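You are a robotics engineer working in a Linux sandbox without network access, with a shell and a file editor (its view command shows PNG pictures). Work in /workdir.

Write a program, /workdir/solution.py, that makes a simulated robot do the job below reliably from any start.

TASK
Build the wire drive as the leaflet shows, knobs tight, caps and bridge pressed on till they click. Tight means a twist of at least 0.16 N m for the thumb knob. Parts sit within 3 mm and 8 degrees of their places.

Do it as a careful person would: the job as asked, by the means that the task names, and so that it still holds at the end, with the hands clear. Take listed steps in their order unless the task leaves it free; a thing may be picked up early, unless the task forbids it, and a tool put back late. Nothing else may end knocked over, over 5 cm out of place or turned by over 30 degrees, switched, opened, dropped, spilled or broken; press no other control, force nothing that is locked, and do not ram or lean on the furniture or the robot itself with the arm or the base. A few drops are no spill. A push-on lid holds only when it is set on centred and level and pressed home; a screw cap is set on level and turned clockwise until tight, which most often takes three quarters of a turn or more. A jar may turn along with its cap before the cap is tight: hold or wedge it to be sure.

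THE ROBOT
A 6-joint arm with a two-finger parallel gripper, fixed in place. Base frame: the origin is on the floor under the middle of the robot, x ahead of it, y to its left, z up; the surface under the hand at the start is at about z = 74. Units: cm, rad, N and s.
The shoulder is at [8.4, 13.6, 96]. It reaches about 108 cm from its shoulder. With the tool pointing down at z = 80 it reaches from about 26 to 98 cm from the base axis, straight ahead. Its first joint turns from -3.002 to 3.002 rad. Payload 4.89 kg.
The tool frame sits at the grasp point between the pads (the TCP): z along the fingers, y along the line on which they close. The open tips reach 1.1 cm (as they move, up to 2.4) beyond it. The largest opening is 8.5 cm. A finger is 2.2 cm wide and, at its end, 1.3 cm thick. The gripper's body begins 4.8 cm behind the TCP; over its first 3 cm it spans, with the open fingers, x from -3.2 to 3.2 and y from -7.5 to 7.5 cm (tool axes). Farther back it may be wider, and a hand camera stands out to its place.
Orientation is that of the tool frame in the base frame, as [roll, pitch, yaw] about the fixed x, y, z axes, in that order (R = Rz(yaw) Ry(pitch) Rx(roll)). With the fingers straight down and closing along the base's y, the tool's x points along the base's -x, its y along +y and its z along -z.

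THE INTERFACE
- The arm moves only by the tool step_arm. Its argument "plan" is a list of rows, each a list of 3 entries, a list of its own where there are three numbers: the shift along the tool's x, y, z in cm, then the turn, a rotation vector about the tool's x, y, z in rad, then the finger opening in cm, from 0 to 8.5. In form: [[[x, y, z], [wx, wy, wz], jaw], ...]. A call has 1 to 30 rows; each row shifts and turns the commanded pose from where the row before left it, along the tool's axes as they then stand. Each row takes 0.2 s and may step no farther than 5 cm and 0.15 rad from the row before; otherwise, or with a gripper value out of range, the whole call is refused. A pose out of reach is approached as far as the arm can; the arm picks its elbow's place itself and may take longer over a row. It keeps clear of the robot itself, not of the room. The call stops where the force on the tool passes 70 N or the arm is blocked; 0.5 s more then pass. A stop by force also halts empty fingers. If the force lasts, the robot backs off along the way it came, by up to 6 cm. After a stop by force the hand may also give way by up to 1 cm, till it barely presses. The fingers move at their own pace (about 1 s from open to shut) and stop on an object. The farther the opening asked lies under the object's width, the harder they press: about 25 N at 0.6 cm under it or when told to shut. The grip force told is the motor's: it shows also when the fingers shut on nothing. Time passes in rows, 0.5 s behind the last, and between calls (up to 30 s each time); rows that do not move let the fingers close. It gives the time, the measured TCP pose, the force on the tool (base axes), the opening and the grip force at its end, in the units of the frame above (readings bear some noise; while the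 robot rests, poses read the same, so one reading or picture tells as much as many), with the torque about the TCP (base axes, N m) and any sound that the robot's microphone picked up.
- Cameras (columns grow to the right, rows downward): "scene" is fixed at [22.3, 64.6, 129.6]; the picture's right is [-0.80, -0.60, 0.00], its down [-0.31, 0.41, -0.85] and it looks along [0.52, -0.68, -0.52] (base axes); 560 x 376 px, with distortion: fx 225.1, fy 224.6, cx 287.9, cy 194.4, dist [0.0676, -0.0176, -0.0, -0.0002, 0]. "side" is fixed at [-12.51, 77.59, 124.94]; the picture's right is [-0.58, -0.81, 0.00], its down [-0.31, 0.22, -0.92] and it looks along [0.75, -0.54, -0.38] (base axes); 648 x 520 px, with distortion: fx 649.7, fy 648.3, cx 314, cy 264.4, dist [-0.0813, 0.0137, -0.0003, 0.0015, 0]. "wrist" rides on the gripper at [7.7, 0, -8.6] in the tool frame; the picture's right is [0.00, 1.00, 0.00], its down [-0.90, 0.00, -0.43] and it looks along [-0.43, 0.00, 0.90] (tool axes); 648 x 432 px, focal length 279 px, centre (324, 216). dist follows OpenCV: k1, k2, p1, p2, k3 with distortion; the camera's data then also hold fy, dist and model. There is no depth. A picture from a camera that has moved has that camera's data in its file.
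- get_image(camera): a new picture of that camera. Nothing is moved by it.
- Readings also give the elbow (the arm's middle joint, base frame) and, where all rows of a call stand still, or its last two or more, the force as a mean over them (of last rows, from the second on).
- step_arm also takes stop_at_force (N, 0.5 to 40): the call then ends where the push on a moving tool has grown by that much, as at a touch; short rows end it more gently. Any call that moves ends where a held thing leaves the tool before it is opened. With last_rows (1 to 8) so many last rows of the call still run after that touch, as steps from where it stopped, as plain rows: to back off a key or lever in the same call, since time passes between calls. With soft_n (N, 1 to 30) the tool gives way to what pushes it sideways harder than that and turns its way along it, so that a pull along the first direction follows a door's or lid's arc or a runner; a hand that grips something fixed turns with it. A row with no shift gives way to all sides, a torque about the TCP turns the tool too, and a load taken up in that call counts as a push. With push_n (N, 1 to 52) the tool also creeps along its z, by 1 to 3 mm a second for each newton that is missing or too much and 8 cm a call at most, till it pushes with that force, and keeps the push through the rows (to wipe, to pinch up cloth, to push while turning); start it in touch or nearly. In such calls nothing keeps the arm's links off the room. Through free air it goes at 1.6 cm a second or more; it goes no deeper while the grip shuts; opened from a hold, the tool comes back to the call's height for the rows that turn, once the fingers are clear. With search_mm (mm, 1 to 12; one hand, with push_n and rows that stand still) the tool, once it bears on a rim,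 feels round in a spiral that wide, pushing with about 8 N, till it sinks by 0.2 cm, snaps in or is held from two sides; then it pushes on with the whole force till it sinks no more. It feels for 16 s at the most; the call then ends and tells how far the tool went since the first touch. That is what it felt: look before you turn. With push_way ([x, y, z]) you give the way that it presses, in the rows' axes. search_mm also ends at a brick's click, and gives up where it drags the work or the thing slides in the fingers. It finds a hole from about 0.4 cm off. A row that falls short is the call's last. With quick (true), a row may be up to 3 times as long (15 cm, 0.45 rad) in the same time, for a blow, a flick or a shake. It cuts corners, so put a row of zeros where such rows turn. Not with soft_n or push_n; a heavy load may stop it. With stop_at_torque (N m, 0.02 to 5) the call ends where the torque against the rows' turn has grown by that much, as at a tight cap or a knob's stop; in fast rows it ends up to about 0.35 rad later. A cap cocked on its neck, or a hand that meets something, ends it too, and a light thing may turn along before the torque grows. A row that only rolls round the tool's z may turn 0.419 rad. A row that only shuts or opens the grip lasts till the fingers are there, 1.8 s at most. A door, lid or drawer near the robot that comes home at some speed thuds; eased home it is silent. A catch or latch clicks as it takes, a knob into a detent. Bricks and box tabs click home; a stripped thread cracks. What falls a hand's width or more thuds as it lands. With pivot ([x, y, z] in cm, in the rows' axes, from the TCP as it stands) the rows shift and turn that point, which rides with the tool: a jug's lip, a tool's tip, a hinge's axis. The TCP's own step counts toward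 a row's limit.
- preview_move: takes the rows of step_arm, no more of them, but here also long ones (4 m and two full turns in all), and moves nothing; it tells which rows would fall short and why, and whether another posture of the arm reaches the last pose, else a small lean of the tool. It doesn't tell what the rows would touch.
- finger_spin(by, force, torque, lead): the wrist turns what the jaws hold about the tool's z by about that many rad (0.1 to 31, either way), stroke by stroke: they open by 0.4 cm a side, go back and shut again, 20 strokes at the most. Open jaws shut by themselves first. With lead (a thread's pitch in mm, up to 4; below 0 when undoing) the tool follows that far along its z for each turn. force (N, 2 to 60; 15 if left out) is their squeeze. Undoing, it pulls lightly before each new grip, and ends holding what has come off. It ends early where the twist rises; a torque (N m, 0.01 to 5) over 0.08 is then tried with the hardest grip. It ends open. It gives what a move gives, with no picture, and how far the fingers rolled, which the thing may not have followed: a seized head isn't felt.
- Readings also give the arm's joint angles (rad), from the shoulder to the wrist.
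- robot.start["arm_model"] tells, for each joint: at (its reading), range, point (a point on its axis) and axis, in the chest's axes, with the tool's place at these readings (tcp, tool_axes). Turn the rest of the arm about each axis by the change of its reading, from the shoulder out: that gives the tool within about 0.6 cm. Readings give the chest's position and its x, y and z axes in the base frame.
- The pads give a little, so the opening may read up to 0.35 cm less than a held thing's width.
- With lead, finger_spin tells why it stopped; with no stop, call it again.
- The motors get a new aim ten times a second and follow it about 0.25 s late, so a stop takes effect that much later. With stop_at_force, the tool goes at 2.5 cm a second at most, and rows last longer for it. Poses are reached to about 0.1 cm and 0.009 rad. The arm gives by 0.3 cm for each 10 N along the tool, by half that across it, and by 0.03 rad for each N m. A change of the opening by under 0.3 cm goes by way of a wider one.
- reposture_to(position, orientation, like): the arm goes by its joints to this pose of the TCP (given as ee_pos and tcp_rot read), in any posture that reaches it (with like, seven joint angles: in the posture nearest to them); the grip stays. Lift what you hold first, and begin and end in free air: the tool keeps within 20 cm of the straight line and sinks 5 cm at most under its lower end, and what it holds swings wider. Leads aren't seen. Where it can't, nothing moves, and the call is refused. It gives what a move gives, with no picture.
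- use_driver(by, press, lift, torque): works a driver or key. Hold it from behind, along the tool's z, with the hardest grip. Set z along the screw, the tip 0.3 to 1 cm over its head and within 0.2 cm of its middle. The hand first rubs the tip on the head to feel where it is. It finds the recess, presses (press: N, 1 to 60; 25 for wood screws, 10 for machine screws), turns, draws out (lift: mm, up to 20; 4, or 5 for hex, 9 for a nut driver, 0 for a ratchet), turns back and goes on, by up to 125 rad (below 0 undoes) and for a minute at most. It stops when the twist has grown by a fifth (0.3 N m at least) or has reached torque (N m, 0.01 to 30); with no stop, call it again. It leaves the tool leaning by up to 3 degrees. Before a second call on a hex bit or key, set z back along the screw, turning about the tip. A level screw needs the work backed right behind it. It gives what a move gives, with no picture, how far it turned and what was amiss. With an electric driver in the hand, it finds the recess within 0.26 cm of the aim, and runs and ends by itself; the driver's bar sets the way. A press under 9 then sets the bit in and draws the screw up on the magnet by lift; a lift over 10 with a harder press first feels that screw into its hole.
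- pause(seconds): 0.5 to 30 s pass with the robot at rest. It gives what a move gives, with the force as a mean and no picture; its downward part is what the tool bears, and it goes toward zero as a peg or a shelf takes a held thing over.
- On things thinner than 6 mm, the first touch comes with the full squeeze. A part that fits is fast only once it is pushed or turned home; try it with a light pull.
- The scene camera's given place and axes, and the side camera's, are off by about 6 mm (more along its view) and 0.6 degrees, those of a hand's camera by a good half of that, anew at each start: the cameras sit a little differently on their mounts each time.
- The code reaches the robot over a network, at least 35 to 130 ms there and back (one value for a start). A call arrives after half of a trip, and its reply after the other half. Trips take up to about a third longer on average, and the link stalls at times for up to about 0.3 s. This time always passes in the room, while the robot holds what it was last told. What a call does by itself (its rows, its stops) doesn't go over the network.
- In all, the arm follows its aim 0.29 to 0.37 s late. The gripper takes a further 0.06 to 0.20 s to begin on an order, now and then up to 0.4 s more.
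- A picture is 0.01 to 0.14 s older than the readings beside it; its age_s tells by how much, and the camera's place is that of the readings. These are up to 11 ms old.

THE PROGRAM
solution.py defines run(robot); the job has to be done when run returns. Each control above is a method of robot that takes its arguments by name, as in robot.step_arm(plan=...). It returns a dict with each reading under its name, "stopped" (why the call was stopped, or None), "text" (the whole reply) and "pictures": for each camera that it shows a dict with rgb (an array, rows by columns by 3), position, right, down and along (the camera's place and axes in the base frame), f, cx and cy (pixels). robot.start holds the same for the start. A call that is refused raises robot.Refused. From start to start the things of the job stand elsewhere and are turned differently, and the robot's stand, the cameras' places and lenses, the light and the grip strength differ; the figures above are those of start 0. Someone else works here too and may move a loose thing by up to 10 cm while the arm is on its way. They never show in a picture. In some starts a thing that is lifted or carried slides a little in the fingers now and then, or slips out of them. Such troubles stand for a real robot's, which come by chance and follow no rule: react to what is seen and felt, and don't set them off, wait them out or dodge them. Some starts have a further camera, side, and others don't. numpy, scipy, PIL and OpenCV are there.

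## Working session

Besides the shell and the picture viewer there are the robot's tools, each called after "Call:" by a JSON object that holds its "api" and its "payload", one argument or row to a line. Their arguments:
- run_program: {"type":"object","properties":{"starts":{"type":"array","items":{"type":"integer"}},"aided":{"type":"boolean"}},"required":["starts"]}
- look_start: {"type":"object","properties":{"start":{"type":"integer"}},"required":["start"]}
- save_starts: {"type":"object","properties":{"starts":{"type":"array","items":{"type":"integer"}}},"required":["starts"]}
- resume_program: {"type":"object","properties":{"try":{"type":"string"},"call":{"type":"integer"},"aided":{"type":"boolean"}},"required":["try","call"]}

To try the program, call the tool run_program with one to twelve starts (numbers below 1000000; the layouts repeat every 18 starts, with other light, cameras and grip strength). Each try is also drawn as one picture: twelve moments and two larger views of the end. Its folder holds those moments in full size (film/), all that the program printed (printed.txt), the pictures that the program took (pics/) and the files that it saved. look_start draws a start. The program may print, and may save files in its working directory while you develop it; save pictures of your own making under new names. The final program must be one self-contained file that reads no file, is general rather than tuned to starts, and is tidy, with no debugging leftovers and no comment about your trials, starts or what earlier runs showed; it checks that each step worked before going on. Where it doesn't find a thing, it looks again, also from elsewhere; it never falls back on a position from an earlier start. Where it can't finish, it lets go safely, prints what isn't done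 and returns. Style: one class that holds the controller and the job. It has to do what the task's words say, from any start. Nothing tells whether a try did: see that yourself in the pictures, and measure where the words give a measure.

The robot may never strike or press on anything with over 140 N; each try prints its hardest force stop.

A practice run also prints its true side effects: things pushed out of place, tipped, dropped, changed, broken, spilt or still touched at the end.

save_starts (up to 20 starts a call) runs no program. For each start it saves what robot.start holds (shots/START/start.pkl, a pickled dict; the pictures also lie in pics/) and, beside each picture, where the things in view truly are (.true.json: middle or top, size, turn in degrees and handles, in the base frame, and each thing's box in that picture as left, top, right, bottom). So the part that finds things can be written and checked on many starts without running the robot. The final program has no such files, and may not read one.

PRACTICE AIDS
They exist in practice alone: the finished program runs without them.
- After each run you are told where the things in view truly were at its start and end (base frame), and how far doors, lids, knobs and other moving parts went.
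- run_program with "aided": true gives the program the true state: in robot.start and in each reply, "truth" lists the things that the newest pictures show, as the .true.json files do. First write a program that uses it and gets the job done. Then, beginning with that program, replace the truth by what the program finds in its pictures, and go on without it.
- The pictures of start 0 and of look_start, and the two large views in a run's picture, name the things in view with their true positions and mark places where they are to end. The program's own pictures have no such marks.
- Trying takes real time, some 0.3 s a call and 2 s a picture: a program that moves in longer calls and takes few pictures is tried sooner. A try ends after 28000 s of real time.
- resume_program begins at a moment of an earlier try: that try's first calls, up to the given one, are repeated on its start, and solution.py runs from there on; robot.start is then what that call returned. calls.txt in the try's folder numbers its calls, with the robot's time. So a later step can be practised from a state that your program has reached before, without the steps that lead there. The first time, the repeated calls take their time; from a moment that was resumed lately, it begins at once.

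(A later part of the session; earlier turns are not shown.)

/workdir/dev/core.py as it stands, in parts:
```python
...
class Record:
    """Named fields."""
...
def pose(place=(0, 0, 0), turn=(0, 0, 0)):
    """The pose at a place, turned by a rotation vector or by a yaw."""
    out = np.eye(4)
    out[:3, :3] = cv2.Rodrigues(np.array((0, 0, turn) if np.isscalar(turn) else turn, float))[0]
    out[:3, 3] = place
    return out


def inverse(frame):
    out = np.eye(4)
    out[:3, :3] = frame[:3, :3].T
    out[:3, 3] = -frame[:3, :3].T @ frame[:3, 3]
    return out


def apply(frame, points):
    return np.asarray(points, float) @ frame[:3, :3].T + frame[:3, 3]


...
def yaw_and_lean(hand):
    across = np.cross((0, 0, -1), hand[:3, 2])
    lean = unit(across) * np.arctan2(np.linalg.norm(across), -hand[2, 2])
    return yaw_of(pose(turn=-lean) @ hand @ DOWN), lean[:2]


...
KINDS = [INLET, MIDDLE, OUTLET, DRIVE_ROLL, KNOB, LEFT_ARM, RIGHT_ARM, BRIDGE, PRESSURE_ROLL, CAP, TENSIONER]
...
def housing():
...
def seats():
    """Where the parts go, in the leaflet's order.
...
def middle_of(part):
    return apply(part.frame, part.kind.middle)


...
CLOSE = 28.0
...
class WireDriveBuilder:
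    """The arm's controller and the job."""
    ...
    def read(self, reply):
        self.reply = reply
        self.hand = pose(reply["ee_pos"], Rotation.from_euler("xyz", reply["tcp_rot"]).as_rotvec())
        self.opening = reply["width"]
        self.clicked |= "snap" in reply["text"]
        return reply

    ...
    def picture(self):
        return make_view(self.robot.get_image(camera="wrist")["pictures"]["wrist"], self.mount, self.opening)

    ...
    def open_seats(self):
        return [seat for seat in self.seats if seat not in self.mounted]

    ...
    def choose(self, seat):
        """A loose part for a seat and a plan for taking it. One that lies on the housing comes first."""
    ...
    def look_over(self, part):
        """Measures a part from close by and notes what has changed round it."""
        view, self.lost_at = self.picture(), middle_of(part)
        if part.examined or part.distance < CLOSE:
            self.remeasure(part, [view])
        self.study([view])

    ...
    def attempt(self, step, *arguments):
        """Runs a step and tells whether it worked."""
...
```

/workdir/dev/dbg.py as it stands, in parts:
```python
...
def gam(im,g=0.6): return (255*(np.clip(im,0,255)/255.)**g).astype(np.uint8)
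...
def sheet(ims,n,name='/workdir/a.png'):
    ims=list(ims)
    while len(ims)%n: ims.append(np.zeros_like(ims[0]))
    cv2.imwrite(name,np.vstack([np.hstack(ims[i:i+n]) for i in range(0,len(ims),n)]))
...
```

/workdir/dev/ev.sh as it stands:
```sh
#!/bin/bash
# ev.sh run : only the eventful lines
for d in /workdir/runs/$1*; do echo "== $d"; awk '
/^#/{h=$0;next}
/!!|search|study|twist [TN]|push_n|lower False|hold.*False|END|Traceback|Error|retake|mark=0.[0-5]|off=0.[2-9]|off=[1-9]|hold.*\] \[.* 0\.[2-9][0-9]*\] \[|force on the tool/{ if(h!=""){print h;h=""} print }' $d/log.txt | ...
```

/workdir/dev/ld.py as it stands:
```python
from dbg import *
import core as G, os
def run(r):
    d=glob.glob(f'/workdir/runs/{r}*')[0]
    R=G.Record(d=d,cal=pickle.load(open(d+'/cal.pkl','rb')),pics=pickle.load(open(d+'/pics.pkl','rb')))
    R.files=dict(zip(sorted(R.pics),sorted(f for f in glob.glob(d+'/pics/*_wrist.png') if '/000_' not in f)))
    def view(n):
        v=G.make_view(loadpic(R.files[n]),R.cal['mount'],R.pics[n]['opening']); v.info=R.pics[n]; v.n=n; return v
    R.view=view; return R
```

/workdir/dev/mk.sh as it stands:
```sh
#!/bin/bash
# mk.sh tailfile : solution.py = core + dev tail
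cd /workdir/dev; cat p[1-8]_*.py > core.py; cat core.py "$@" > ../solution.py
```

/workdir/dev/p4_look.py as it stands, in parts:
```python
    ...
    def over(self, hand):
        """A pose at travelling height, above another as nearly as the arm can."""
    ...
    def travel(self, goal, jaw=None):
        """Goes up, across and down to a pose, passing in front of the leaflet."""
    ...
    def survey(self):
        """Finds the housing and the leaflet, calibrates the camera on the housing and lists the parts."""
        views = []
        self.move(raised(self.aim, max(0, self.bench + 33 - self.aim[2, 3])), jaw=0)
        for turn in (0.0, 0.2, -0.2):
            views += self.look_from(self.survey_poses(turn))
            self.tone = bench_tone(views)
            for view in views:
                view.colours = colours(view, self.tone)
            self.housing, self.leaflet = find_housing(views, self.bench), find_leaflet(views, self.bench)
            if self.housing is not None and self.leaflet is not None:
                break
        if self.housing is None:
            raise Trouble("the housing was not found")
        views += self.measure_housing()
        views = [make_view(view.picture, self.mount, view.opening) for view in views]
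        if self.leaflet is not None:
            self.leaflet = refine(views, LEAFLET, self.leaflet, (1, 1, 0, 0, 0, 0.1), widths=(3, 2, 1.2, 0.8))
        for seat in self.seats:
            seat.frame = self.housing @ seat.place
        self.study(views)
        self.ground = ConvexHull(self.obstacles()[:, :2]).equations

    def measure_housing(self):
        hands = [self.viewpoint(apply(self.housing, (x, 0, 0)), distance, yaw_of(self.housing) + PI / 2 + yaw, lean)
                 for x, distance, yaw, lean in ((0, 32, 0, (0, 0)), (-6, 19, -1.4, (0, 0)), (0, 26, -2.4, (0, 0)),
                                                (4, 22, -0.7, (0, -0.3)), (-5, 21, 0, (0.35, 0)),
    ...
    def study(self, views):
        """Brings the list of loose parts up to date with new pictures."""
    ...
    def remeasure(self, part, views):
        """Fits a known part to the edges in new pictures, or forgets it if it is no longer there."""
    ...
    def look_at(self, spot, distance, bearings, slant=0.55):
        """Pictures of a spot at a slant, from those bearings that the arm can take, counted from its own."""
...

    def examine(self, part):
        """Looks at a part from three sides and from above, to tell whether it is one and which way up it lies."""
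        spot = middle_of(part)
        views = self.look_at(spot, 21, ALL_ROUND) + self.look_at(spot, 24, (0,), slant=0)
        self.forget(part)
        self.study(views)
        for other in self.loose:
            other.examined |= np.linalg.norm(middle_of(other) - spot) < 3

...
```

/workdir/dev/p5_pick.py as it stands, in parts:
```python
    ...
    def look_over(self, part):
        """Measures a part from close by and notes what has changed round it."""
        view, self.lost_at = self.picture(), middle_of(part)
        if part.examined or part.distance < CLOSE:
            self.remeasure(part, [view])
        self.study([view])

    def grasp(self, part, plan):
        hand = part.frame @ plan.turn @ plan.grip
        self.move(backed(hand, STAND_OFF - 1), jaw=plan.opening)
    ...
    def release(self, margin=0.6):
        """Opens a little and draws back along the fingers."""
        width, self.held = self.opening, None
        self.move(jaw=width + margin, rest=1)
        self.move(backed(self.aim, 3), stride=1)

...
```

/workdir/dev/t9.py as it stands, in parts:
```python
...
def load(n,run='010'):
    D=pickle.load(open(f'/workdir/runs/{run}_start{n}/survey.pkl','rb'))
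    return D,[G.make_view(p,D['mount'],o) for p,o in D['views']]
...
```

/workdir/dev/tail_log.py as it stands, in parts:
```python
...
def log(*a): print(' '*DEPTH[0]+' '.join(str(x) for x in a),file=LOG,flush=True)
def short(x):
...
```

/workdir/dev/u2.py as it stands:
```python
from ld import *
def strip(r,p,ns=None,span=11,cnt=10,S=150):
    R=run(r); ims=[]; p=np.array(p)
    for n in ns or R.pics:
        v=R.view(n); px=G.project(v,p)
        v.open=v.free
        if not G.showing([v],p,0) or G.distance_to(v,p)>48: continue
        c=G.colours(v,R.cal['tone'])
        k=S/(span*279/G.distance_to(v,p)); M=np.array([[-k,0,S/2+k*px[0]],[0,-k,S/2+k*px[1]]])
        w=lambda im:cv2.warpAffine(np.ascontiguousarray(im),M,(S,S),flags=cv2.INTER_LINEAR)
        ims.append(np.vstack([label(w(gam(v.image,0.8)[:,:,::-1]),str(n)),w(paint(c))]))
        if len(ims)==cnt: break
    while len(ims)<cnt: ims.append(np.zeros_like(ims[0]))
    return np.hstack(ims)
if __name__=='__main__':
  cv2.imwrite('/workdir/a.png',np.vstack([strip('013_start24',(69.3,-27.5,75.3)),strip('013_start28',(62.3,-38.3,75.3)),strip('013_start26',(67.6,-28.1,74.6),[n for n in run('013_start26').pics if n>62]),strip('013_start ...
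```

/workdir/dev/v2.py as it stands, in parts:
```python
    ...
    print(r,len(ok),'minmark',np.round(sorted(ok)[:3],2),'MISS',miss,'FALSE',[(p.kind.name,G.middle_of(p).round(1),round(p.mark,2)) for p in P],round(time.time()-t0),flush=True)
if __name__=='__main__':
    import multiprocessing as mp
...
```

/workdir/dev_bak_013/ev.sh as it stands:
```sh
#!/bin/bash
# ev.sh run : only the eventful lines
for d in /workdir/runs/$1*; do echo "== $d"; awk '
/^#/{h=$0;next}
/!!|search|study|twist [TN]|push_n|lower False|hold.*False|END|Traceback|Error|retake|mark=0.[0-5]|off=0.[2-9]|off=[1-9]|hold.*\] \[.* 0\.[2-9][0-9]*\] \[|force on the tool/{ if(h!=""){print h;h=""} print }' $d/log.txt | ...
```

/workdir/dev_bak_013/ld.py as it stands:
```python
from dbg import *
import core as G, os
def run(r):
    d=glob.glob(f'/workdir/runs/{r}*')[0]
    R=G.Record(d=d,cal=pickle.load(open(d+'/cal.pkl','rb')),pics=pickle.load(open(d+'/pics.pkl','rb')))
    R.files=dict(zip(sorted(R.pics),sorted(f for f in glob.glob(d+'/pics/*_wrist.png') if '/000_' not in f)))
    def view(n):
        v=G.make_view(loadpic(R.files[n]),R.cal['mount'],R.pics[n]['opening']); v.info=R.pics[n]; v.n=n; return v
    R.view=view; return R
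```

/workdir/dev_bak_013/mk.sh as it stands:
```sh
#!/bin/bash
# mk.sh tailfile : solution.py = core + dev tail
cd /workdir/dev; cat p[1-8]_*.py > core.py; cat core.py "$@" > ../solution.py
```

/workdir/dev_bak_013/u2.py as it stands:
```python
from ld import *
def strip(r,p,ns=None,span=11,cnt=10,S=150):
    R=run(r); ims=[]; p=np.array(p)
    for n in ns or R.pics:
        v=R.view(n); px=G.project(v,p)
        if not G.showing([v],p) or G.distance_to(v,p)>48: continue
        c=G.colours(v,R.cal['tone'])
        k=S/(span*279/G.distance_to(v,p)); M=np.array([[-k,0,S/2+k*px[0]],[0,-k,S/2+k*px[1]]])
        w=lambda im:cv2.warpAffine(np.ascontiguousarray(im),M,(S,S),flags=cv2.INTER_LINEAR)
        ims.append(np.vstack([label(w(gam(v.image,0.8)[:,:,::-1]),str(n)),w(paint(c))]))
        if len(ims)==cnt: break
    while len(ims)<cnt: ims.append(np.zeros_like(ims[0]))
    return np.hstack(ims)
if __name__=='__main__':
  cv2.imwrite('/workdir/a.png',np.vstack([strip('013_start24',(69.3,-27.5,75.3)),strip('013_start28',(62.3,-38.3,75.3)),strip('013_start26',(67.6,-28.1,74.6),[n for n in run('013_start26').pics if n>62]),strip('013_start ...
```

```bash
cd /workdir/dev; for r in 019_start5 019_start60 019_start61 019_start64 019_start65; do bash ev.sh $r 150; done | sed 's/  */ /g; s/up1.0 //g; s/it sank and bears.*//; s/\/workdir\/runs\///' | grep -v '^END'; awk '/^#/{p=/yellow cap/} p' ../runs/019_start62/log.txt | head -14 | cut -c1-220; sed -n '/^ *study/p;/housing/p' ../runs/019_start62/log.txt | head -5 | cut -c1-200
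```

```text
== 019_start55
# 88 [<outlet guide 11.2>] t 176.0 cpu 58
 . 101 {'push_n': 8, 'search_mm': 3} [-0.16 0.03 0.01] F [-0.7, -0.3, 0.6] w 1.19 
# 130 [<drive roll 4.5>] t 254.4 cpu 61
 twist True [ 0.02 -0.04 0.62] [-3.3, -2.5, -0.1]
# 232 [<right red arm 1.3>] t 746.0 cpu 76
 . 247 {'push_n': 8, 'search_mm': 3} [ 0.1 0.03 -0.04] F [0.2, 0.5, 0.4] w 1.01 
# 255 [<green bridge 0.0>] t 784.5 cpu 78
 . 268 {'push_n': 8, 'search_mm': 3} [ 0.05 -0.05 0.04] F [1.2, 0.5, -0.5] w 4.21 
# 375 [<tensioner 8.6>] t 1008.3 cpu 115
== 019_start56
# 124 [<drive roll 4.5>] t 238.8 cpu 63
 !! 130 grasp the drive roll was not between the fingers [75.85 64.8 76.65] t 252.4 None
# 131 [<drive roll 4.5>] t 254.1 cpu 67
 search 131 [drive roll]
 study [pic133] + [<drive roll [70.1 72. 74.5] m1.83>] - []
 study [pic140] + [<drive roll [70.1 72. 74.5] m1.89>] - []
 study [pic159] + [<drive roll [66.1 60. 74.5] m1.88>] - []
# 374 [<tensioner 8.6>] t 1034.6 cpu 110
== 019_start57
# 116 [<drive roll -4.5>] t 236.7 cpu 73
 !! 124 insert the drive roll slipped out of the fingers [74.97 11.16 85.65] t 253.1 the held thing left the tool
# 125 [<drive roll -4.5>] t 254.6 cpu 77
 search 125 [drive roll]
 study [pic127] + [<drive roll [82.7 16.2 74.5] m1.67> <drive roll [101.1 21.5 75.9] up0.0 m1.67>] - []
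 study [pic134] + [<drive roll [82.7 16.2 74.5] m1.82>] - []
# 163 [<drive roll 4.5>] t 339.2 cpu 91
 study [pic165] + [<drive roll [67.1 31.5 74.5] m1.79>] - []
 !! 178 grasp the drive roll was not between the fingers [67.11 31.49 76.51] t 370.6 None
# 179 [<drive roll 4.5>] t 372.1 cpu 93
 !! 179 fetch the drive roll lies where the fingers cannot take it [67.1 31.46 80.46] t 372.1 None
# 180 [<drive roll 4.5>] t 375.1 cpu 95
 search 180 [drive roll]
 study [pic182] + [<drive roll [74.9 26.7 74.5] m1.83>] - []
 study [pic189] + [<drive roll [74.9 26.7 74.5] m1.84>] - []
# 258 [<left red arm -1.3>] t 823.0 cpu 105
 twist True [-0. 0.06 0.02] [-3.0, -2.9, -0.2]
# 348 [<pressure roll -4.5>] t 999.0 cpu 129
 . 361 {'push_n': 8, 'search_mm': 3} [-0.16 -0.28 0.92] F [3.4, 5.8, 5.7] w 3.8 ['the tool went since the first touch: [-0.3, 0.12, 0.01]']
# 445 [<tensioner 8.6>] t 1178.2 cpu 140
== 019_start58
# 342 [<tensioner -8.6>] t 914.7 cpu 129
 . 357 {'push_n': 8, 'search_mm': 3} [ 0.19 0.05 -0. ] F [-0.2, 0.2, -0.1] w 1.68 
# 365 [<tensioner 8.6>] t 955.2 cpu 130
 . 382 {'push_n': 8, 'search_mm': 3} [ 0.14 0.11 -0.03] F [-1.0, -0.8, -0.7] w 1.67 
== 019_start59
# 41 [<inlet guide -11.2>] t 70.3 cpu 63
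 . 54 {'push_n': 8, 'search_mm': 3} [ 0.1 -0.04 0.02] F [-0.3, 1.4, 2.1] w 1.2 
# 62 [<middle guide 0.0>] t 142.6 cpu 65
 . 76 {'push_n': 8, 'search_mm': 3} [0.06 0.04 0.01] F [-0.4, 0.6, 0.4] w 1.22 
# 84 [<outlet guide 11.2>] t 184.3 cpu 67
 . 99 {'push_n': 8, 'search_mm': 3} [-0.04 -0.02 0.02] F [0.5, 0.0, -0.2] w 1.2 
# 219 [<left red arm -1.3>] t 733.3 cpu 85
 twist True [ 0. -0.08 0.25] [-6.2, -2.5, 1.2]
# 431 [<tensioner 8.6>] t 1152.2 cpu 173
== 019_start60
# 194 [<left red arm -1.3>] t 668.9 cpu 64
 twist True [ 0.01 -0.04 0.05] [-3.9, 1.4, 0.8]
# 249 [<green bridge 0.0>] t 762.8 cpu 67
 . 265 {'push_n': 8, 'search_mm': 3} [-0.02 -0.03 0.05] F [-0.4, 0.3, 0.6] w 4.21 
# 368 [<tensioner 8.6>] t 961.2 cpu 83
== 019_start61
# 95 [<outlet guide 11.2>] t 192.2 cpu 70
 . 108 {'push_n': 8, 'search_mm': 3} [-0.1 0.07 0.02] F [-0.6, -0.4, 0.7] w 1.21 
# 116 [<drive roll -4.5>] t 229.6 cpu 71
 !! 125 insert the drive roll slipped out of the fingers [56.8 13.2 85.46] t 245.2 the held thing left the tool
# 126 [<drive roll -4.5>] t 246.8 cpu 71
 search 126 [drive roll]
 study [pic128] + [<drive roll [52.9 4.1 74.6] m1.82>] - []
 study [pic135] + [<drive roll [52.9 4.1 74.6] m1.91>] - []
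 !! 148 grasp the drive roll was not between the fingers [52.86 4.11 76.53] t 302.0 None
# 149 [<drive roll -4.5>] t 303.6 cpu 79
 search 149 [drive roll]
 study [pic151] + [<drive roll [49.2 8.9 74.6] m1.91>] - []
 study [pic158] + [<drive roll [49.1 8.9 74.6] m1.90>] - []
 !! 172 insert the drive roll slipped out of the fingers [50.5 10.22 85.69] t 354.4 the held thing left the tool
# 173 [<drive roll -4.5>] t 355.9 cpu 84
 search 173 [drive roll]
 study [pic175] + [<drive roll [49.1 9.1 74.6] m1.83>] - []
 study [pic182] + [<drive roll [49.1 9.1 74.6] m1.90>] - []
# 211 [<drive roll 4.5>] t 433.1 cpu 90
 study [pic213] + [<drive roll [84.4 50.5 74.6] m1.87>] - []
 study [pic234] + [<drive roll [77.9 46. 74.6] m1.83>] - []
# 330 [<right red arm 1.3>] t 957.7 cpu 108
 . 344 {'push_n': 8, 'search_mm': 3} [ 0.05 -0.03 0.01] F [-0.4, 0.6, -0.4] w 0.99 
# 352 [<green bridge 0.0>] t 999.9 cpu 110
 . 368 {'push_n': 8, 'search_mm': 3} [0.01 0.01 0.05] F [-0.1, -0.5, -0.4] w 4.19 
# 371 [<pressure roll -4.5>] t 1030.7 cpu 110
 . 384 {'push_n': 8, 'search_mm': 3} [ 0.03 -0.14 0.9 ] F [-0.1, -0.9, 1.0] w 3.93 
# 392 [<pressure roll 4.5>] t 1066.7 cpu 115
 !! 401 insert the pressure roll slipped out of the fingers [76.58 -1.12 79.66] t 1080.7 the held thing left the tool
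# 402 [<pressure roll 4.5>] t 1082.2 cpu 118
 search 402 [pressure roll]
 study [pic404] + [<pressure roll [76.7 -1.3 74.6] m2.06> <pressure roll [86.7 -4.2 75.9] up0.0 m1.25>] - []
 study [pic411] + [<pressure roll [76.7 -1.3 74.6] m2.08>] - []
# 441 [<yellow cap -4.5>] t 1165.7 cpu 132
 . 457 {'push_n': 8, 'search_mm': 3} [-0.06 -0.07 -0.01] F [0.6, -0.6, 0.7] w 1.87 
# 495 [<tensioner 8.6>] t 1258.0 cpu 137
== 019_start64
# 41 [<inlet guide -11.2>] t 70.3 cpu 56
 hold 50 True [0.63 0.81] [-0.08 0. 0.21] [ 0. -0.04 0. ] TRUE[-0.01 -0.01 -0.15] yaw-0 tilt1
# 60 [<middle guide 0.0>] t 134.9 cpu 58
 study [pic73] + [<pressure roll [29.3 21.8 74.5] m1.39>] - []
# 115 [<drive roll -4.5>] t 241.6 cpu 80
 !! 123 grasp the drive roll was not between the fingers [71.45 24.12 76.52] t 259.0 None
# 124 [<drive roll -4.5>] t 260.7 cpu 85
 search 124 [drive roll]
 study [pic126] + [<drive roll [77.2 18. 74.5] m1.86> <drive roll [100.3 43.3 75.9] up0.0 m1.26>] - [<pressure roll [29.3 21.8 74.5] 
 study [pic133] + [<drive roll [77.2 18. 74.5] m1.92>] - []
# 160 [<drive roll 4.5>] t 344.9 cpu 103
 study [pic162] + [<drive roll [70.5 12.4 74.5] m1.86>] - []
# 210 [<thumb knob 4.5>] t 613.6 cpu 131
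 . 226 {'push_n': 8, 'search_mm': 3} [ 0.02 -0.13 0.57] F [0.4, 0.4, -0.1] w 2.47 
# 235 [<left red arm -1.3>] t 812.3 cpu 132
 . 260 {'push_n': 8, 'search_mm': 3} [ 0.03 -0.06 -0.01] F [1.3, -0.2, 0.6] w 1.02 
# 291 [<green bridge 0.0>] t 936.4 cpu 156
 !! 299 insert the green bridge slipped out of the fingers [67.68 27.52 85.52] t 949.7 the held thing left the tool
# 300 [<green bridge 0.0>] t 951.4 cpu 156
 search 300 [green bridge]
 study [pic302] + [<green bridge [68.8 36. 74.8] m1.85>] - []
 study [pic309] + [<green bridge [68.9 36. 74.8] m1.83>] - []
# 432 [<tensioner 8.6>] t 1180.5 cpu 172
== 019_start65
# 181 [<thumb knob 4.5>] t 500.4 cpu 66
 !! 188 grasp the thumb knob was not between the fingers [73.61 70.59 76.96] t 515.7 None
# 189 [<thumb knob 4.5>] t 517.4 cpu 70
 search 189 [thumb knob]
 study [pic191] + [<thumb knob [68.7 70.9 75. ] m1.74>] - []
 study [pic198] + [<thumb knob [68.7 70.9 75. ] m1.71>] - []
 study [pic217] + [<thumb knob [62.1 56.1 75. ] m1.73>] - []
# 331 [<pressure roll 4.5>] t 944.0 cpu 92
 . 345 {'push_n': 8, 'search_mm': 3} [-0.01 -0.11 0.91] F [1.0, -0.3, 0.7] w 3.81 
# 407 [<tensioner 8.6>] t 1081.7 cpu 101
# 289 [<yellow cap -4.5>] t 843.8 cpu 70
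  !! 321 fetch no good hold was found on the yellow cap [74.19 -0.43 82.72] t 1102.7 None
recover 321 [<yellow cap -4.5>]
# 322 [<yellow cap -4.5>] t 1104.3 cpu 301
  !! 354 fetch no good hold was found on the yellow cap [74.23 -0.39 82.81] t 1323.8 None
recover 354 [<yellow cap -4.5>]
# 355 [<yellow cap -4.5>] t 1325.4 cpu 496
  !! 387 fetch no good hold was found on the yellow cap [74.25 -0.32 82.69] t 1594.8 None
recover 387 [<yellow cap -4.5>]
# 388 [<yellow cap -4.5>] t 1596.5 cpu 741
  !! 420 fetch no good hold was found on the yellow cap [74.28 -0.21 82.73] t 1865.5 None
recover 420 [<yellow cap -4.5>]
# 421 [<yellow cap -4.5>] t 1867.1 cpu 985
  !! 453 fetch no good hold was found on the yellow cap [74.16 -0.12 82.82] t 2128.2 None
 study [pic3] + 16 minmark 1.56 odd [] - []
housing [66.78  9.98 76.96] [-0.32  0.04 -0.51]
```

```bash
cd /workdir/dev; cat >> ld.py <<'E'
def builder(R,call):
    class Rb: start=pickle.load(open('/workdir/shots/0/start.pkl','rb'))
    b=G.WireDriveBuilder(Rb); d=pickle.loads(pickle.load(open(R.d+'/snaps.pkl','rb'))[call])
    vars(b).update(d); b.arm=G.Record(**d['arm']); b.loose=[G.Record(**{**p,'kind':G.KINDS[p['kind']]}) for p in d['loose']]
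    b.mounted=[b.seats[i] for i in d['mounted']]; b.upset=[G.KINDS[i] for i in d['upset']]; b.hand=b.aim.copy()
    for x in b.seats: x.frame=b.housing@x.place
    return b
E
cat > w3.py <<'E'
from u2 import *
import time
R=run('019_start62'); b=builder(R,289); seat=b.open_seats()[0]
print([(p.kind.name,G.middle_of(p).round(2),round(p.distance),p.examined) for p in b.loose])
for n in [n for n in R.pics if 289<n<302]:
    t=time.time(); part,plan=b.choose(seat); t=time.time()-t
    h=part.frame@plan.turn@plan.grip; y,l=G.yaw_and_lean(h); H=R.pics[n]['hand']
    print(n,G.middle_of(part),round(part.distance),'plan',h[:3,3],round(y,2),l,plan.opening,round(plan.mark,2),plan.rest is None,'was',H[:3,3],G.yaw_and_lean(H),round(t))
    b.hand=H;b.aim=H.copy(); b.picture=lambda:R.view(n); b.look_over(part)
cv2.imwrite('/workdir/a.png',np.vstack([strip('019_start62',(73.8,-0.3,74.6),[n for n in R.pics if n<302],span=8),strip('019_start62',(73.8,-0.3,74.6),[n for n in R.pics if n>289],span=8)]))
E
python w3.py
```

```text
[('yellow cap', array([73.76, -0.3 , 74.78]), 41, False), ('tensioner', array([78.71, 59.99, 74.8 ]), 23, False), ('tensioner', array([ 70.12, -24.03,  74.8 ]), 19, False), ('yellow cap', array([60.11, 21.86, 74.78]), 21, False)]
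291 [73.762 -0.295 74.775] 41 plan [74.612 -0.295 76.741] -0.0 [0. 0.] 3.28 2.87 False was [74.71 -0.32 82.87] (np.float64(0.0005910609353358857), array([0.002, 0.002])) 30
293 [73.762 -0.295 74.775] 41 plan [74.262 -0.295 76.741] -0.0 [0. 0.] 3.28 2.9 False was [74.22 -0.34 82.67] (np.float64(0.0005894682776932401), array([0.002, 0.004])) 18
295 [73.762 -0.295 74.775] 41 plan [74.262 -0.295 76.741] -0.0 [0. 0.] 3.28 2.9 False was [74.22 -0.31 82.8 ] (np.float64(0.0005926535897932243), array([-0.004, -0.   ])) 18
297 [73.762 -0.295 74.775] 41 plan [74.262 -0.295 76.741] -0.0 [0. 0.] 3.28 2.9 False was [74.28 -0.25 82.73] (np.float64(0.0005926535897932243), array([-0.004, -0.   ])) 17
299 [73.762 -0.295 74.775] 41 plan [74.262 -0.295 76.741] -0.0 [0. 0.] 3.28 2.9 False was [74.18 -0.33 82.74] (np.float64(0.0005926535897932243), array([-0.004, -0.   ])) 15
301 [73.762 -0.295 74.775] 41 plan [74.262 -0.295 76.741] -0.0 [0. 0.] 3.28 2.9 False was [74.17 -0.3  82.57] (np.float64(0.0004125317272045648), array([ 0.003, -0.004])) 16
```

View /workdir/a.png

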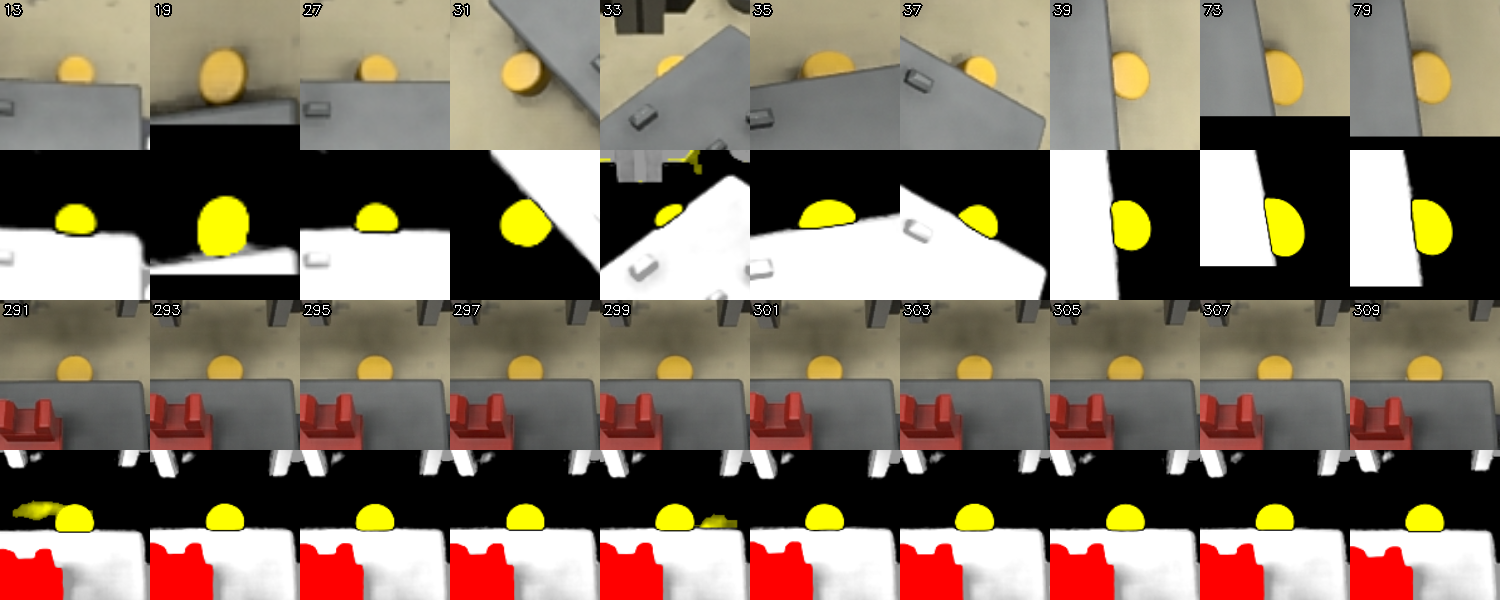

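```bash
cd /workdir/dev; python - <<'E'
def rep(a,b):
    global s
    assert s.count(a)==1,(s.count(a),a); s=s.replace(a,b)
s=open('p5_pick.py').read()
rep('''            self.remeasure(part, [view])
        self.study([view])
''','''            self.remeasure(part, [view])
        self.study([view])
        if part in self.loose and part.distance > CLOSE:
            self.remeasure(part, [view])
''')
open('p5_pick.py','w').write(s)
s=open('p4_look.py').read()
rep('''        self.study(views)
        for other in self.loose:
''','''        self.study(views)
        if views and all(np.linalg.norm(middle_of(other) - spot) > 2 for other in self.loose):
            self.loose.append(part)
            self.remeasure(part, views)
        for other in self.loose:
''')
rep('''    def examine(self, part):''','''    def look_at_work(self):
        """Pictures of the whole housing, from the same four places each time."""
        return self.look_at(apply(self.housing, (0, 0, 1)), 27, (-2.35, -0.8, 0.8, 2.35), slant=0.5)

    def examine(self, part):''')
open('p4_look.py','w').write(s)
E
cat > tail_drop.py <<'E'
def MAIN(b):
    b.survey(); seed=int(abs(b.robot.start['pictures']['wrist']['rgb'].sum()))%100000; rng=np.random.default_rng(seed)
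    first={67:0,68:5,69:9,70:12}.get(START(b),0); OUT=[]
    for seat in b.seats[:first]:
        for _ in range(3):
            if b.attempt(b.mount_part,seat): break
            b.attempt(b.recover,seat)
    before=b.look_at_work()
    for seat in b.open_seats()[::1 if first else 2]:
        b.cur=seat; log('#',b.robot.n,short(seat))
        if not any(b.attempt(b.fetch,seat) for _ in range(2)): continue
        try:
            h=seat.frame@inverse(b.held.frame); h[:2,3]=apply(b.housing,(rng.uniform(-12,12),rng.uniform(-5,5),0))[:2]
            b.travel(b.over(pose(h[:3,3],rng.uniform(-.5,.5))@pose(-h[:3,3])@h))
        except Trouble: pass
        b.release(1.5); after=b.look_at_work()
        OUT.append(dict(kind=KINDS.index(seat.kind),before=[v.picture['n'] for v in before],after=[v.picture['n'] for v in after],mounted=[b.seats.index(x) for x in b.mounted],at=h[:3,3]))
        log('DROPPED',h[:3,3],[(t['centre'],t['tilt']) for t in b.robot.truth if t['name']==seat.kind.name])
        before=after; b.seats=[x for x in b.seats if x is not seat]; pickle.dump(OUT,open('drops.pkl','wb'))
def START(b):
    ys={round(t['centre'][1]) for t in b.robot.start['truth'] if t['name']=='inlet guide'}
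    return {28:67,42:68,30:69,69:70}.get(ys.pop() if ys else 0,0)
E
bash mk.sh tail_log.py tail_drop.py
```

```text
(no output)
```

Call:
{"api": "run_program", "payload": {
  "starts": [67,68,69,70],
  "aided": true
}}

```text
start 67: the program ran to its end; ended at 447 s after 204 calls; force stops 0; side effects: none; picture: runs/020_start67/film.png
truly, at the start (base frame, cm): inlet guide middle [45.3, 28.0, 75.3], turned 65.0 degrees; middle guide middle [57.0, 5.1, 75.3], turned 51.0 degrees; outlet guide middle [45.4, 1.4, 75.3], turned 118.0 degrees; drive roll middle [72.3, 34.8, 74.6], turned -111.0 degrees; left red arm middle [63.2, 50.3, 75.7], turned -39.0 degrees; pressure roll middle [67.2, 60.3, 74.6], turned -143.0 degrees; tensioner middle [66.8, 73.4, 74.9], turned 98.0 degrees; drive roll middle [66.0, -20.8, 74.6], turned 74.0 degrees; right red arm middle [90.8, 6.1, 75.7], turned 16.0 degrees; pressure roll middle [78.5, -15.4, 74.6], turned -25.0 degrees; tensioner middle [45.6, -15.5, 74.9], turned 160.0 degrees; thumb knob middle [77.6, 60.3, 75.0], turned -11.0 degrees; yellow cap middle [55.0, 40.0, 74.6], turned 97.0 degrees; thumb knob middle [51.0, 11.3, 75.0], turned 89.0 degrees; yellow cap middle [60.9, -2.0, 74.6], turned -131.0 degrees; green bridge middle [48.4, 55.2, 74.8], turned 54.0 degrees
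truly, at the end (base frame, cm): inlet guide middle [72.8, 29.1, 75.3], turned 8.0 degrees; middle guide middle [55.9, 3.2, 74.6], turned -53.0 degrees; outlet guide middle [62.6, 29.5, 78.1], turned 86.0 degrees; drive roll middle [60.0, 0.5, 74.6], turned 146.0 degrees; left red arm middle [63.3, 50.4, 75.7], turned -38.0 degrees; pressure roll middle [60.6, 26.7, 78.6], turned 161.0 degrees; tensioner middle [66.8, 73.4, 74.9], turned 98.0 degrees; drive roll middle [66.0, -20.8, 74.6], turned 74.0 degrees; right red arm middle [60.1, 22.9, 79.0], turned -25.0 degrees; pressure roll middle [78.5, -15.4, 74.6], turned -25.0 degrees; tensioner middle [68.9, 19.3, 76.9], turned -95.0 degrees; thumb knob middle [77.6, 60.3, 75.0], turned -11.0 degrees; yellow cap middle [60.5, 31.9, 77.6], turned 95.0 degrees; thumb knob middle [46.7, 33.5, 75.2], turned 72.0 degrees; yellow cap middle [60.9, -2.4, 74.6], turned -125.0 degrees; green bridge middle [48.4, 55.2, 74.8], turned 54.0 degrees

start 68: the program ran to its end; ended at 798 s after 390 calls; force stops 0; side effects: none; picture: runs/020_start68/film.png
truly, at the start (base frame, cm): inlet guide middle [59.5, 42.2, 75.3], turned 99.0 degrees; middle guide middle [76.1, -16.8, 75.3], turned 29.0 degrees; outlet guide middle [54.5, -34.5, 75.3], turned 23.0 degrees; drive roll middle [48.7, 51.2, 74.6], turned -139.0 degrees; left red arm middle [73.0, 25.0, 75.7], turned -171.0 degrees; pressure roll middle [53.1, 20.3, 74.6], turned -45.0 degrees; tensioner middle [66.4, 57.6, 74.9], turned -10.0 degrees; drive roll middle [46.2, -15.7, 74.6], turned -167.0 degrees; right red arm middle [55.3, -21.3, 75.7], turned 114.0 degrees; pressure roll middle [73.2, -30.7, 74.6], turned -110.0 degrees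; tensioner middle [52.6, 5.1, 74.9], turned -12.0 degrees; thumb knob middle [42.9, 28.9, 75.0], turned -36.0 degrees; yellow cap middle [67.6, 33.3, 74.6], turned -37.0 degrees; thumb knob middle [62.8, -13.9, 75.0], turned 1.0 degrees; yellow cap middle [74.8, 6.2, 74.6], turned 141.0 degrees; green bridge middle [87.7, 45.7, 74.8], turned 64.0 degrees
truly, at the end (base frame, cm): inlet guide middle [61.6, 24.9, 78.2], turned -93.0 degrees; middle guide middle [57.0, 14.9, 77.6], turned 21.0 degrees; outlet guide middle [61.7, 5.1, 78.3], turned 92.0 degrees; drive roll middle [59.7, 10.5, 78.6], turned -151.0 degrees; left red arm middle [66.6, 4.6, 78.8], turned -51.0 degrees; pressure roll middle [64.1, 19.6, 77.6], turned 70.0 degrees; tensioner middle [67.8, 40.3, 74.7], turned 153.0 degrees; drive roll middle [59.6, 19.5, 78.6], turned -90.0 degrees; right red arm middle [61.4, -3.3, 76.0], turned 160.0 degrees; pressure roll middle [61.6, 14.9, 78.2], turned -179.0 degrees; tensioner middle [66.0, 22.3, 77.9], turned -90.0 degrees; thumb knob middle [73.2, -0.6, 75.0], turned -94.0 degrees; yellow cap middle [64.7, 19.2, 78.9], turned 155.0 degrees; thumb knob middle [79.2, 8.9, 75.2], turned -53.0 degrees; yellow cap middle [66.7, 11.9, 77.6], turned 91.0 degrees; green bridge middle [76.7, 23.0, 74.8], turned 39.0 degrees
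the green bridge slipped out of the fingers

start 69: the program ran to its end; ended at 1260 s after 443 calls; force stops 0; side effects: none; picture: runs/020_start69/film.png
truly, at the start (base frame, cm): inlet guide middle [84.7, 30.2, 75.3], turned -70.0 degrees; middle guide middle [78.4, 3.8, 75.3], turned -42.0 degrees; outlet guide middle [78.7, -13.9, 75.3], turned 11.0 degrees; drive roll middle [70.5, 58.1, 74.6], turned -79.0 degrees; left red arm middle [88.3, 41.7, 75.7], turned 107.0 degrees; pressure roll middle [79.7, 40.7, 74.6], turned -175.0 degrees; tensioner middle [59.7, 40.0, 74.9], turned 154.0 degrees; drive roll middle [86.4, -2.0, 74.6], turned -108.0 degrees; right red arm middle [51.9, 9.6, 75.7], turned -129.0 degrees; pressure roll middle [63.4, 15.9, 74.6], turned 110.0 degrees; tensioner middle [67.1, -19.0, 74.9], turned -89.0 degrees; thumb knob middle [62.8, 65.7, 75.0], turned 142.0 degrees; yellow cap middle [67.4, 73.0, 74.6], turned -16.0 degrees; thumb knob middle [51.4, -4.9, 75.0], turned 22.0 degrees; yellow cap middle [78.9, 10.4, 74.6], turned 99.0 degrees; green bridge middle [81.0, 65.0, 74.8], turned 100.0 degrees
truly, at the end (base frame, cm): inlet guide middle [71.7, 34.9, 78.3], turned -90.0 degrees; middle guide middle [71.7, 25.0, 78.3], turned -90.0 degrees; outlet guide middle [71.7, 15.1, 78.3], turned 90.0 degrees; drive roll middle [69.7, 20.5, 78.6], turned -90.0 degrees; left red arm middle [74.2, 30.0, 78.7], turned -90.0 degrees; pressure roll middle [68.2, 25.3, 77.6], turned -114.0 degrees; tensioner middle [76.2, 15.0, 78.1], turned -93.0 degrees; drive roll middle [69.7, 29.5, 78.6], turned -90.0 degrees; right red arm middle [74.2, 20.0, 78.7], turned -90.0 degrees; pressure roll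 middle [74.7, 66.8, 75.9], turned -97.0 degrees; tensioner middle [80.0, 26.3, 76.4], turned -12.0 degrees; thumb knob middle [69.6, 20.5, 80.2], turned 67.0 degrees; yellow cap middle [61.1, 17.7, 74.6], turned -57.0 degrees; thumb knob middle [69.7, 29.5, 80.2], turned -43.0 degrees; yellow cap middle [53.3, 3.1, 74.9], turned 5.0 degrees; green bridge middle [66.9, 53.5, 74.8], turned 44.0 degrees
the green bridge slipped out of the fingers

start 70: the program ran to its end; ended at 1024 s after 397 calls; force stops 0; side effects: none; picture: runs/020_start70/film.png
truly, at the start (base frame, cm): inlet guide middle [54.6, 69.3, 75.3], turned 68.0 degrees; middle guide middle [67.1, 1.2, 75.3], turned -94.0 degrees; outlet guide middle [36.8, 1.9, 75.3], turned 44.0 degrees; drive roll middle [65.0, 43.1, 74.6], turned 99.0 degrees; left red arm middle [68.3, 51.6, 75.7], turned 2.0 degrees; pressure roll middle [47.4, 30.6, 74.6], turned -175.0 degrees; tensioner middle [60.7, 58.2, 74.9], turned 105.0 degrees; drive roll middle [66.8, -11.6, 74.6], turned 137.0 degrees; right red arm middle [52.2, -25.0, 75.7], turned 102.0 degrees; pressure roll middle [57.6, -6.2, 74.6], turned -27.0 degrees; tensioner middle [75.0, -21.7, 74.9], turned -180.0 degrees; thumb knob middle [70.0, 64.3, 75.0], turned 117.0 degrees; yellow cap middle [56.3, 50.7, 74.6], turned 154.0 degrees; thumb knob middle [54.3, -16.8, 75.0], turned 88.0 degrees; yellow cap middle [55.9, 1.3, 74.6], turned 74.0 degrees; green bridge middle [78.8, 56.7, 74.8], turned 142.0 degrees
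truly, at the end (base frame, cm): inlet guide middle [56.7, 34.9, 78.3], turned -89.0 degrees; middle guide middle [56.7, 25.0, 78.3], turned -90.0 degrees; outlet guide middle [56.7, 15.1, 78.3], turned 90.0 degrees; drive roll middle [54.6, 29.5, 78.6], turned 88.0 degrees; left red arm middle [59.1, 30.0, 78.7], turned -89.0 degrees; pressure roll middle [58.7, 29.5, 78.6], turned 131.0 degrees; tensioner middle [55.9, 33.2, 79.0], turned -59.0 degrees; drive roll middle [54.6, 20.5, 78.6], turned 150.0 degrees; right red arm middle [59.2, 20.0, 78.7], turned -89.0 degrees; pressure roll middle [58.8, 20.5, 78.6], turned -25.0 degrees; tensioner middle [65.1, 12.2, 76.7], turned -108.0 degrees; thumb knob middle [54.7, 29.5, 80.2], turned -8.0 degrees; yellow cap middle [58.0, 17.5, 78.9], turned 114.0 degrees; thumb knob middle [54.7, 20.5, 80.2], turned 64.0 degrees; yellow cap middle [65.8, 31.3, 74.9], turned 129.0 degrees; green bridge middle [59.5, 25.0, 79.7], turned 90.0 degrees
```

```bash
cd /workdir/dev; cat > w4.py <<'E'
from ld import *
def cases():
    for r in ('020_start67','020_start68','020_start69','020_start70'):
        R=run(r)
        for c in pickle.load(open(R.d+'/drops.pkl','rb')):
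            k=G.KINDS[c['kind']]
            T=lambda ns:{tuple(t['centre']):t for n in ns for t in R.pics[n]['truth'] if t['name']==k.name}
            old=T(c['before']); new=[t for p,t in T(c['after']).items() if all(np.linalg.norm(np.subtract(p,q))>1 for q in old)]
            t=min(new,key=lambda t:np.linalg.norm(np.subtract(t['centre'],c['at']))) if new else None
            yield r,R,c,k,t
if __name__=='__main__':
    for i,(r,R,c,k,t) in enumerate(cases()):
        print(i,r[-2:],k.name,len(c['before']),len(c['after']),t and (G.apply(G.inverse(R.cal['housing']),t['centre']).round(1),t['tilt']))
        if i==12: sheet([gam(R.view(n).image,0.8)[:,:,::-1] for n in c['after']],2)
E
python w4.py
```

```text
0 67 inlet guide 4 4 (array([-4.1, 11. , -1.6]), 0)
1 67 outlet guide 4 4 (array([-4.4,  0.4,  0.8]), 85)
2 67 drive roll 4 4 (array([24.5, -1.8, -2.3]), 0)
3 67 thumb knob 4 4 (array([ -8.5, -15.1,  -1.7]), 95)
4 67 right red arm 4 4 (array([ 2. , -1.6,  2.2]), 18)
5 67 pressure roll 4 4 (array([-1.7, -1.1,  1.7]), 34)
6 67 yellow cap 4 4 (array([-6.9, -1.3,  0.7]), 0)
7 67 tensioner 4 4 (array([ 5.7,  7.1, -0. ]), 31)
8 68 thumb knob 4 4 (array([15.6, 11.4, -2. ]), 0)
9 68 thumb knob 4 4 (array([ 6.1, 17.4, -1.8]), 79)
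10 68 left red arm 4 4 (array([10.4,  4.8,  1.8]), 6)
11 68 right red arm 4 4 (array([18.3, -0.4, -1. ]), 15)
12 68 green bridge 4 4 (array([-8. , 14.9, -2.2]), 90)
13 68 pressure roll 4 4 (array([-4.6,  2.3,  0.6]), 180)
14 68 pressure roll 4 4 (array([ 0.1, -0.2,  1.2]), 0)
15 68 yellow cap 4 4 (array([-5.2,  2.8,  1.9]), 180)
16 68 yellow cap 4 4 (array([3.1, 4.9, 0.6]), 0)
17 68 tensioner 4 4 (array([-7.3,  4.2,  0.9]), 7)
18 68 tensioner 4 4 (array([-25.3,   6. ,  -2.3]), 178)
19 69 green bridge 4 4 (array([-28.5,  -4.8,  -2.1]), 180)
20 69 pressure roll 4 4 (array([-0.3, -3.5,  0.7]), 0)
21 69 pressure roll 4 4 (array([-41.8,   3. ,  -1. ]), 90)
22 69 yellow cap 4 4 (array([ 21.9, -18.5,  -2. ]), 90)
23 69 yellow cap 4 4 (array([  7.3, -10.6,  -2.3]), 180)
24 69 tensioner 4 4 (array([10. ,  4.5,  1.2]), 19)
25 69 tensioner 4 4 (array([-1.3,  8.3, -0.5]), 56)
26 70 yellow cap 4 4 (array([9.1, 1.3, 1.9]), 90)
27 70 yellow cap 4 4 (array([-6.3,  9.1, -2.1]), 90)
28 70 tensioner 4 4 (array([-8.2, -0.8,  2. ]), 13)
29 70 tensioner 4 4 (array([12.8,  8.4, -0.3]), 50)
```

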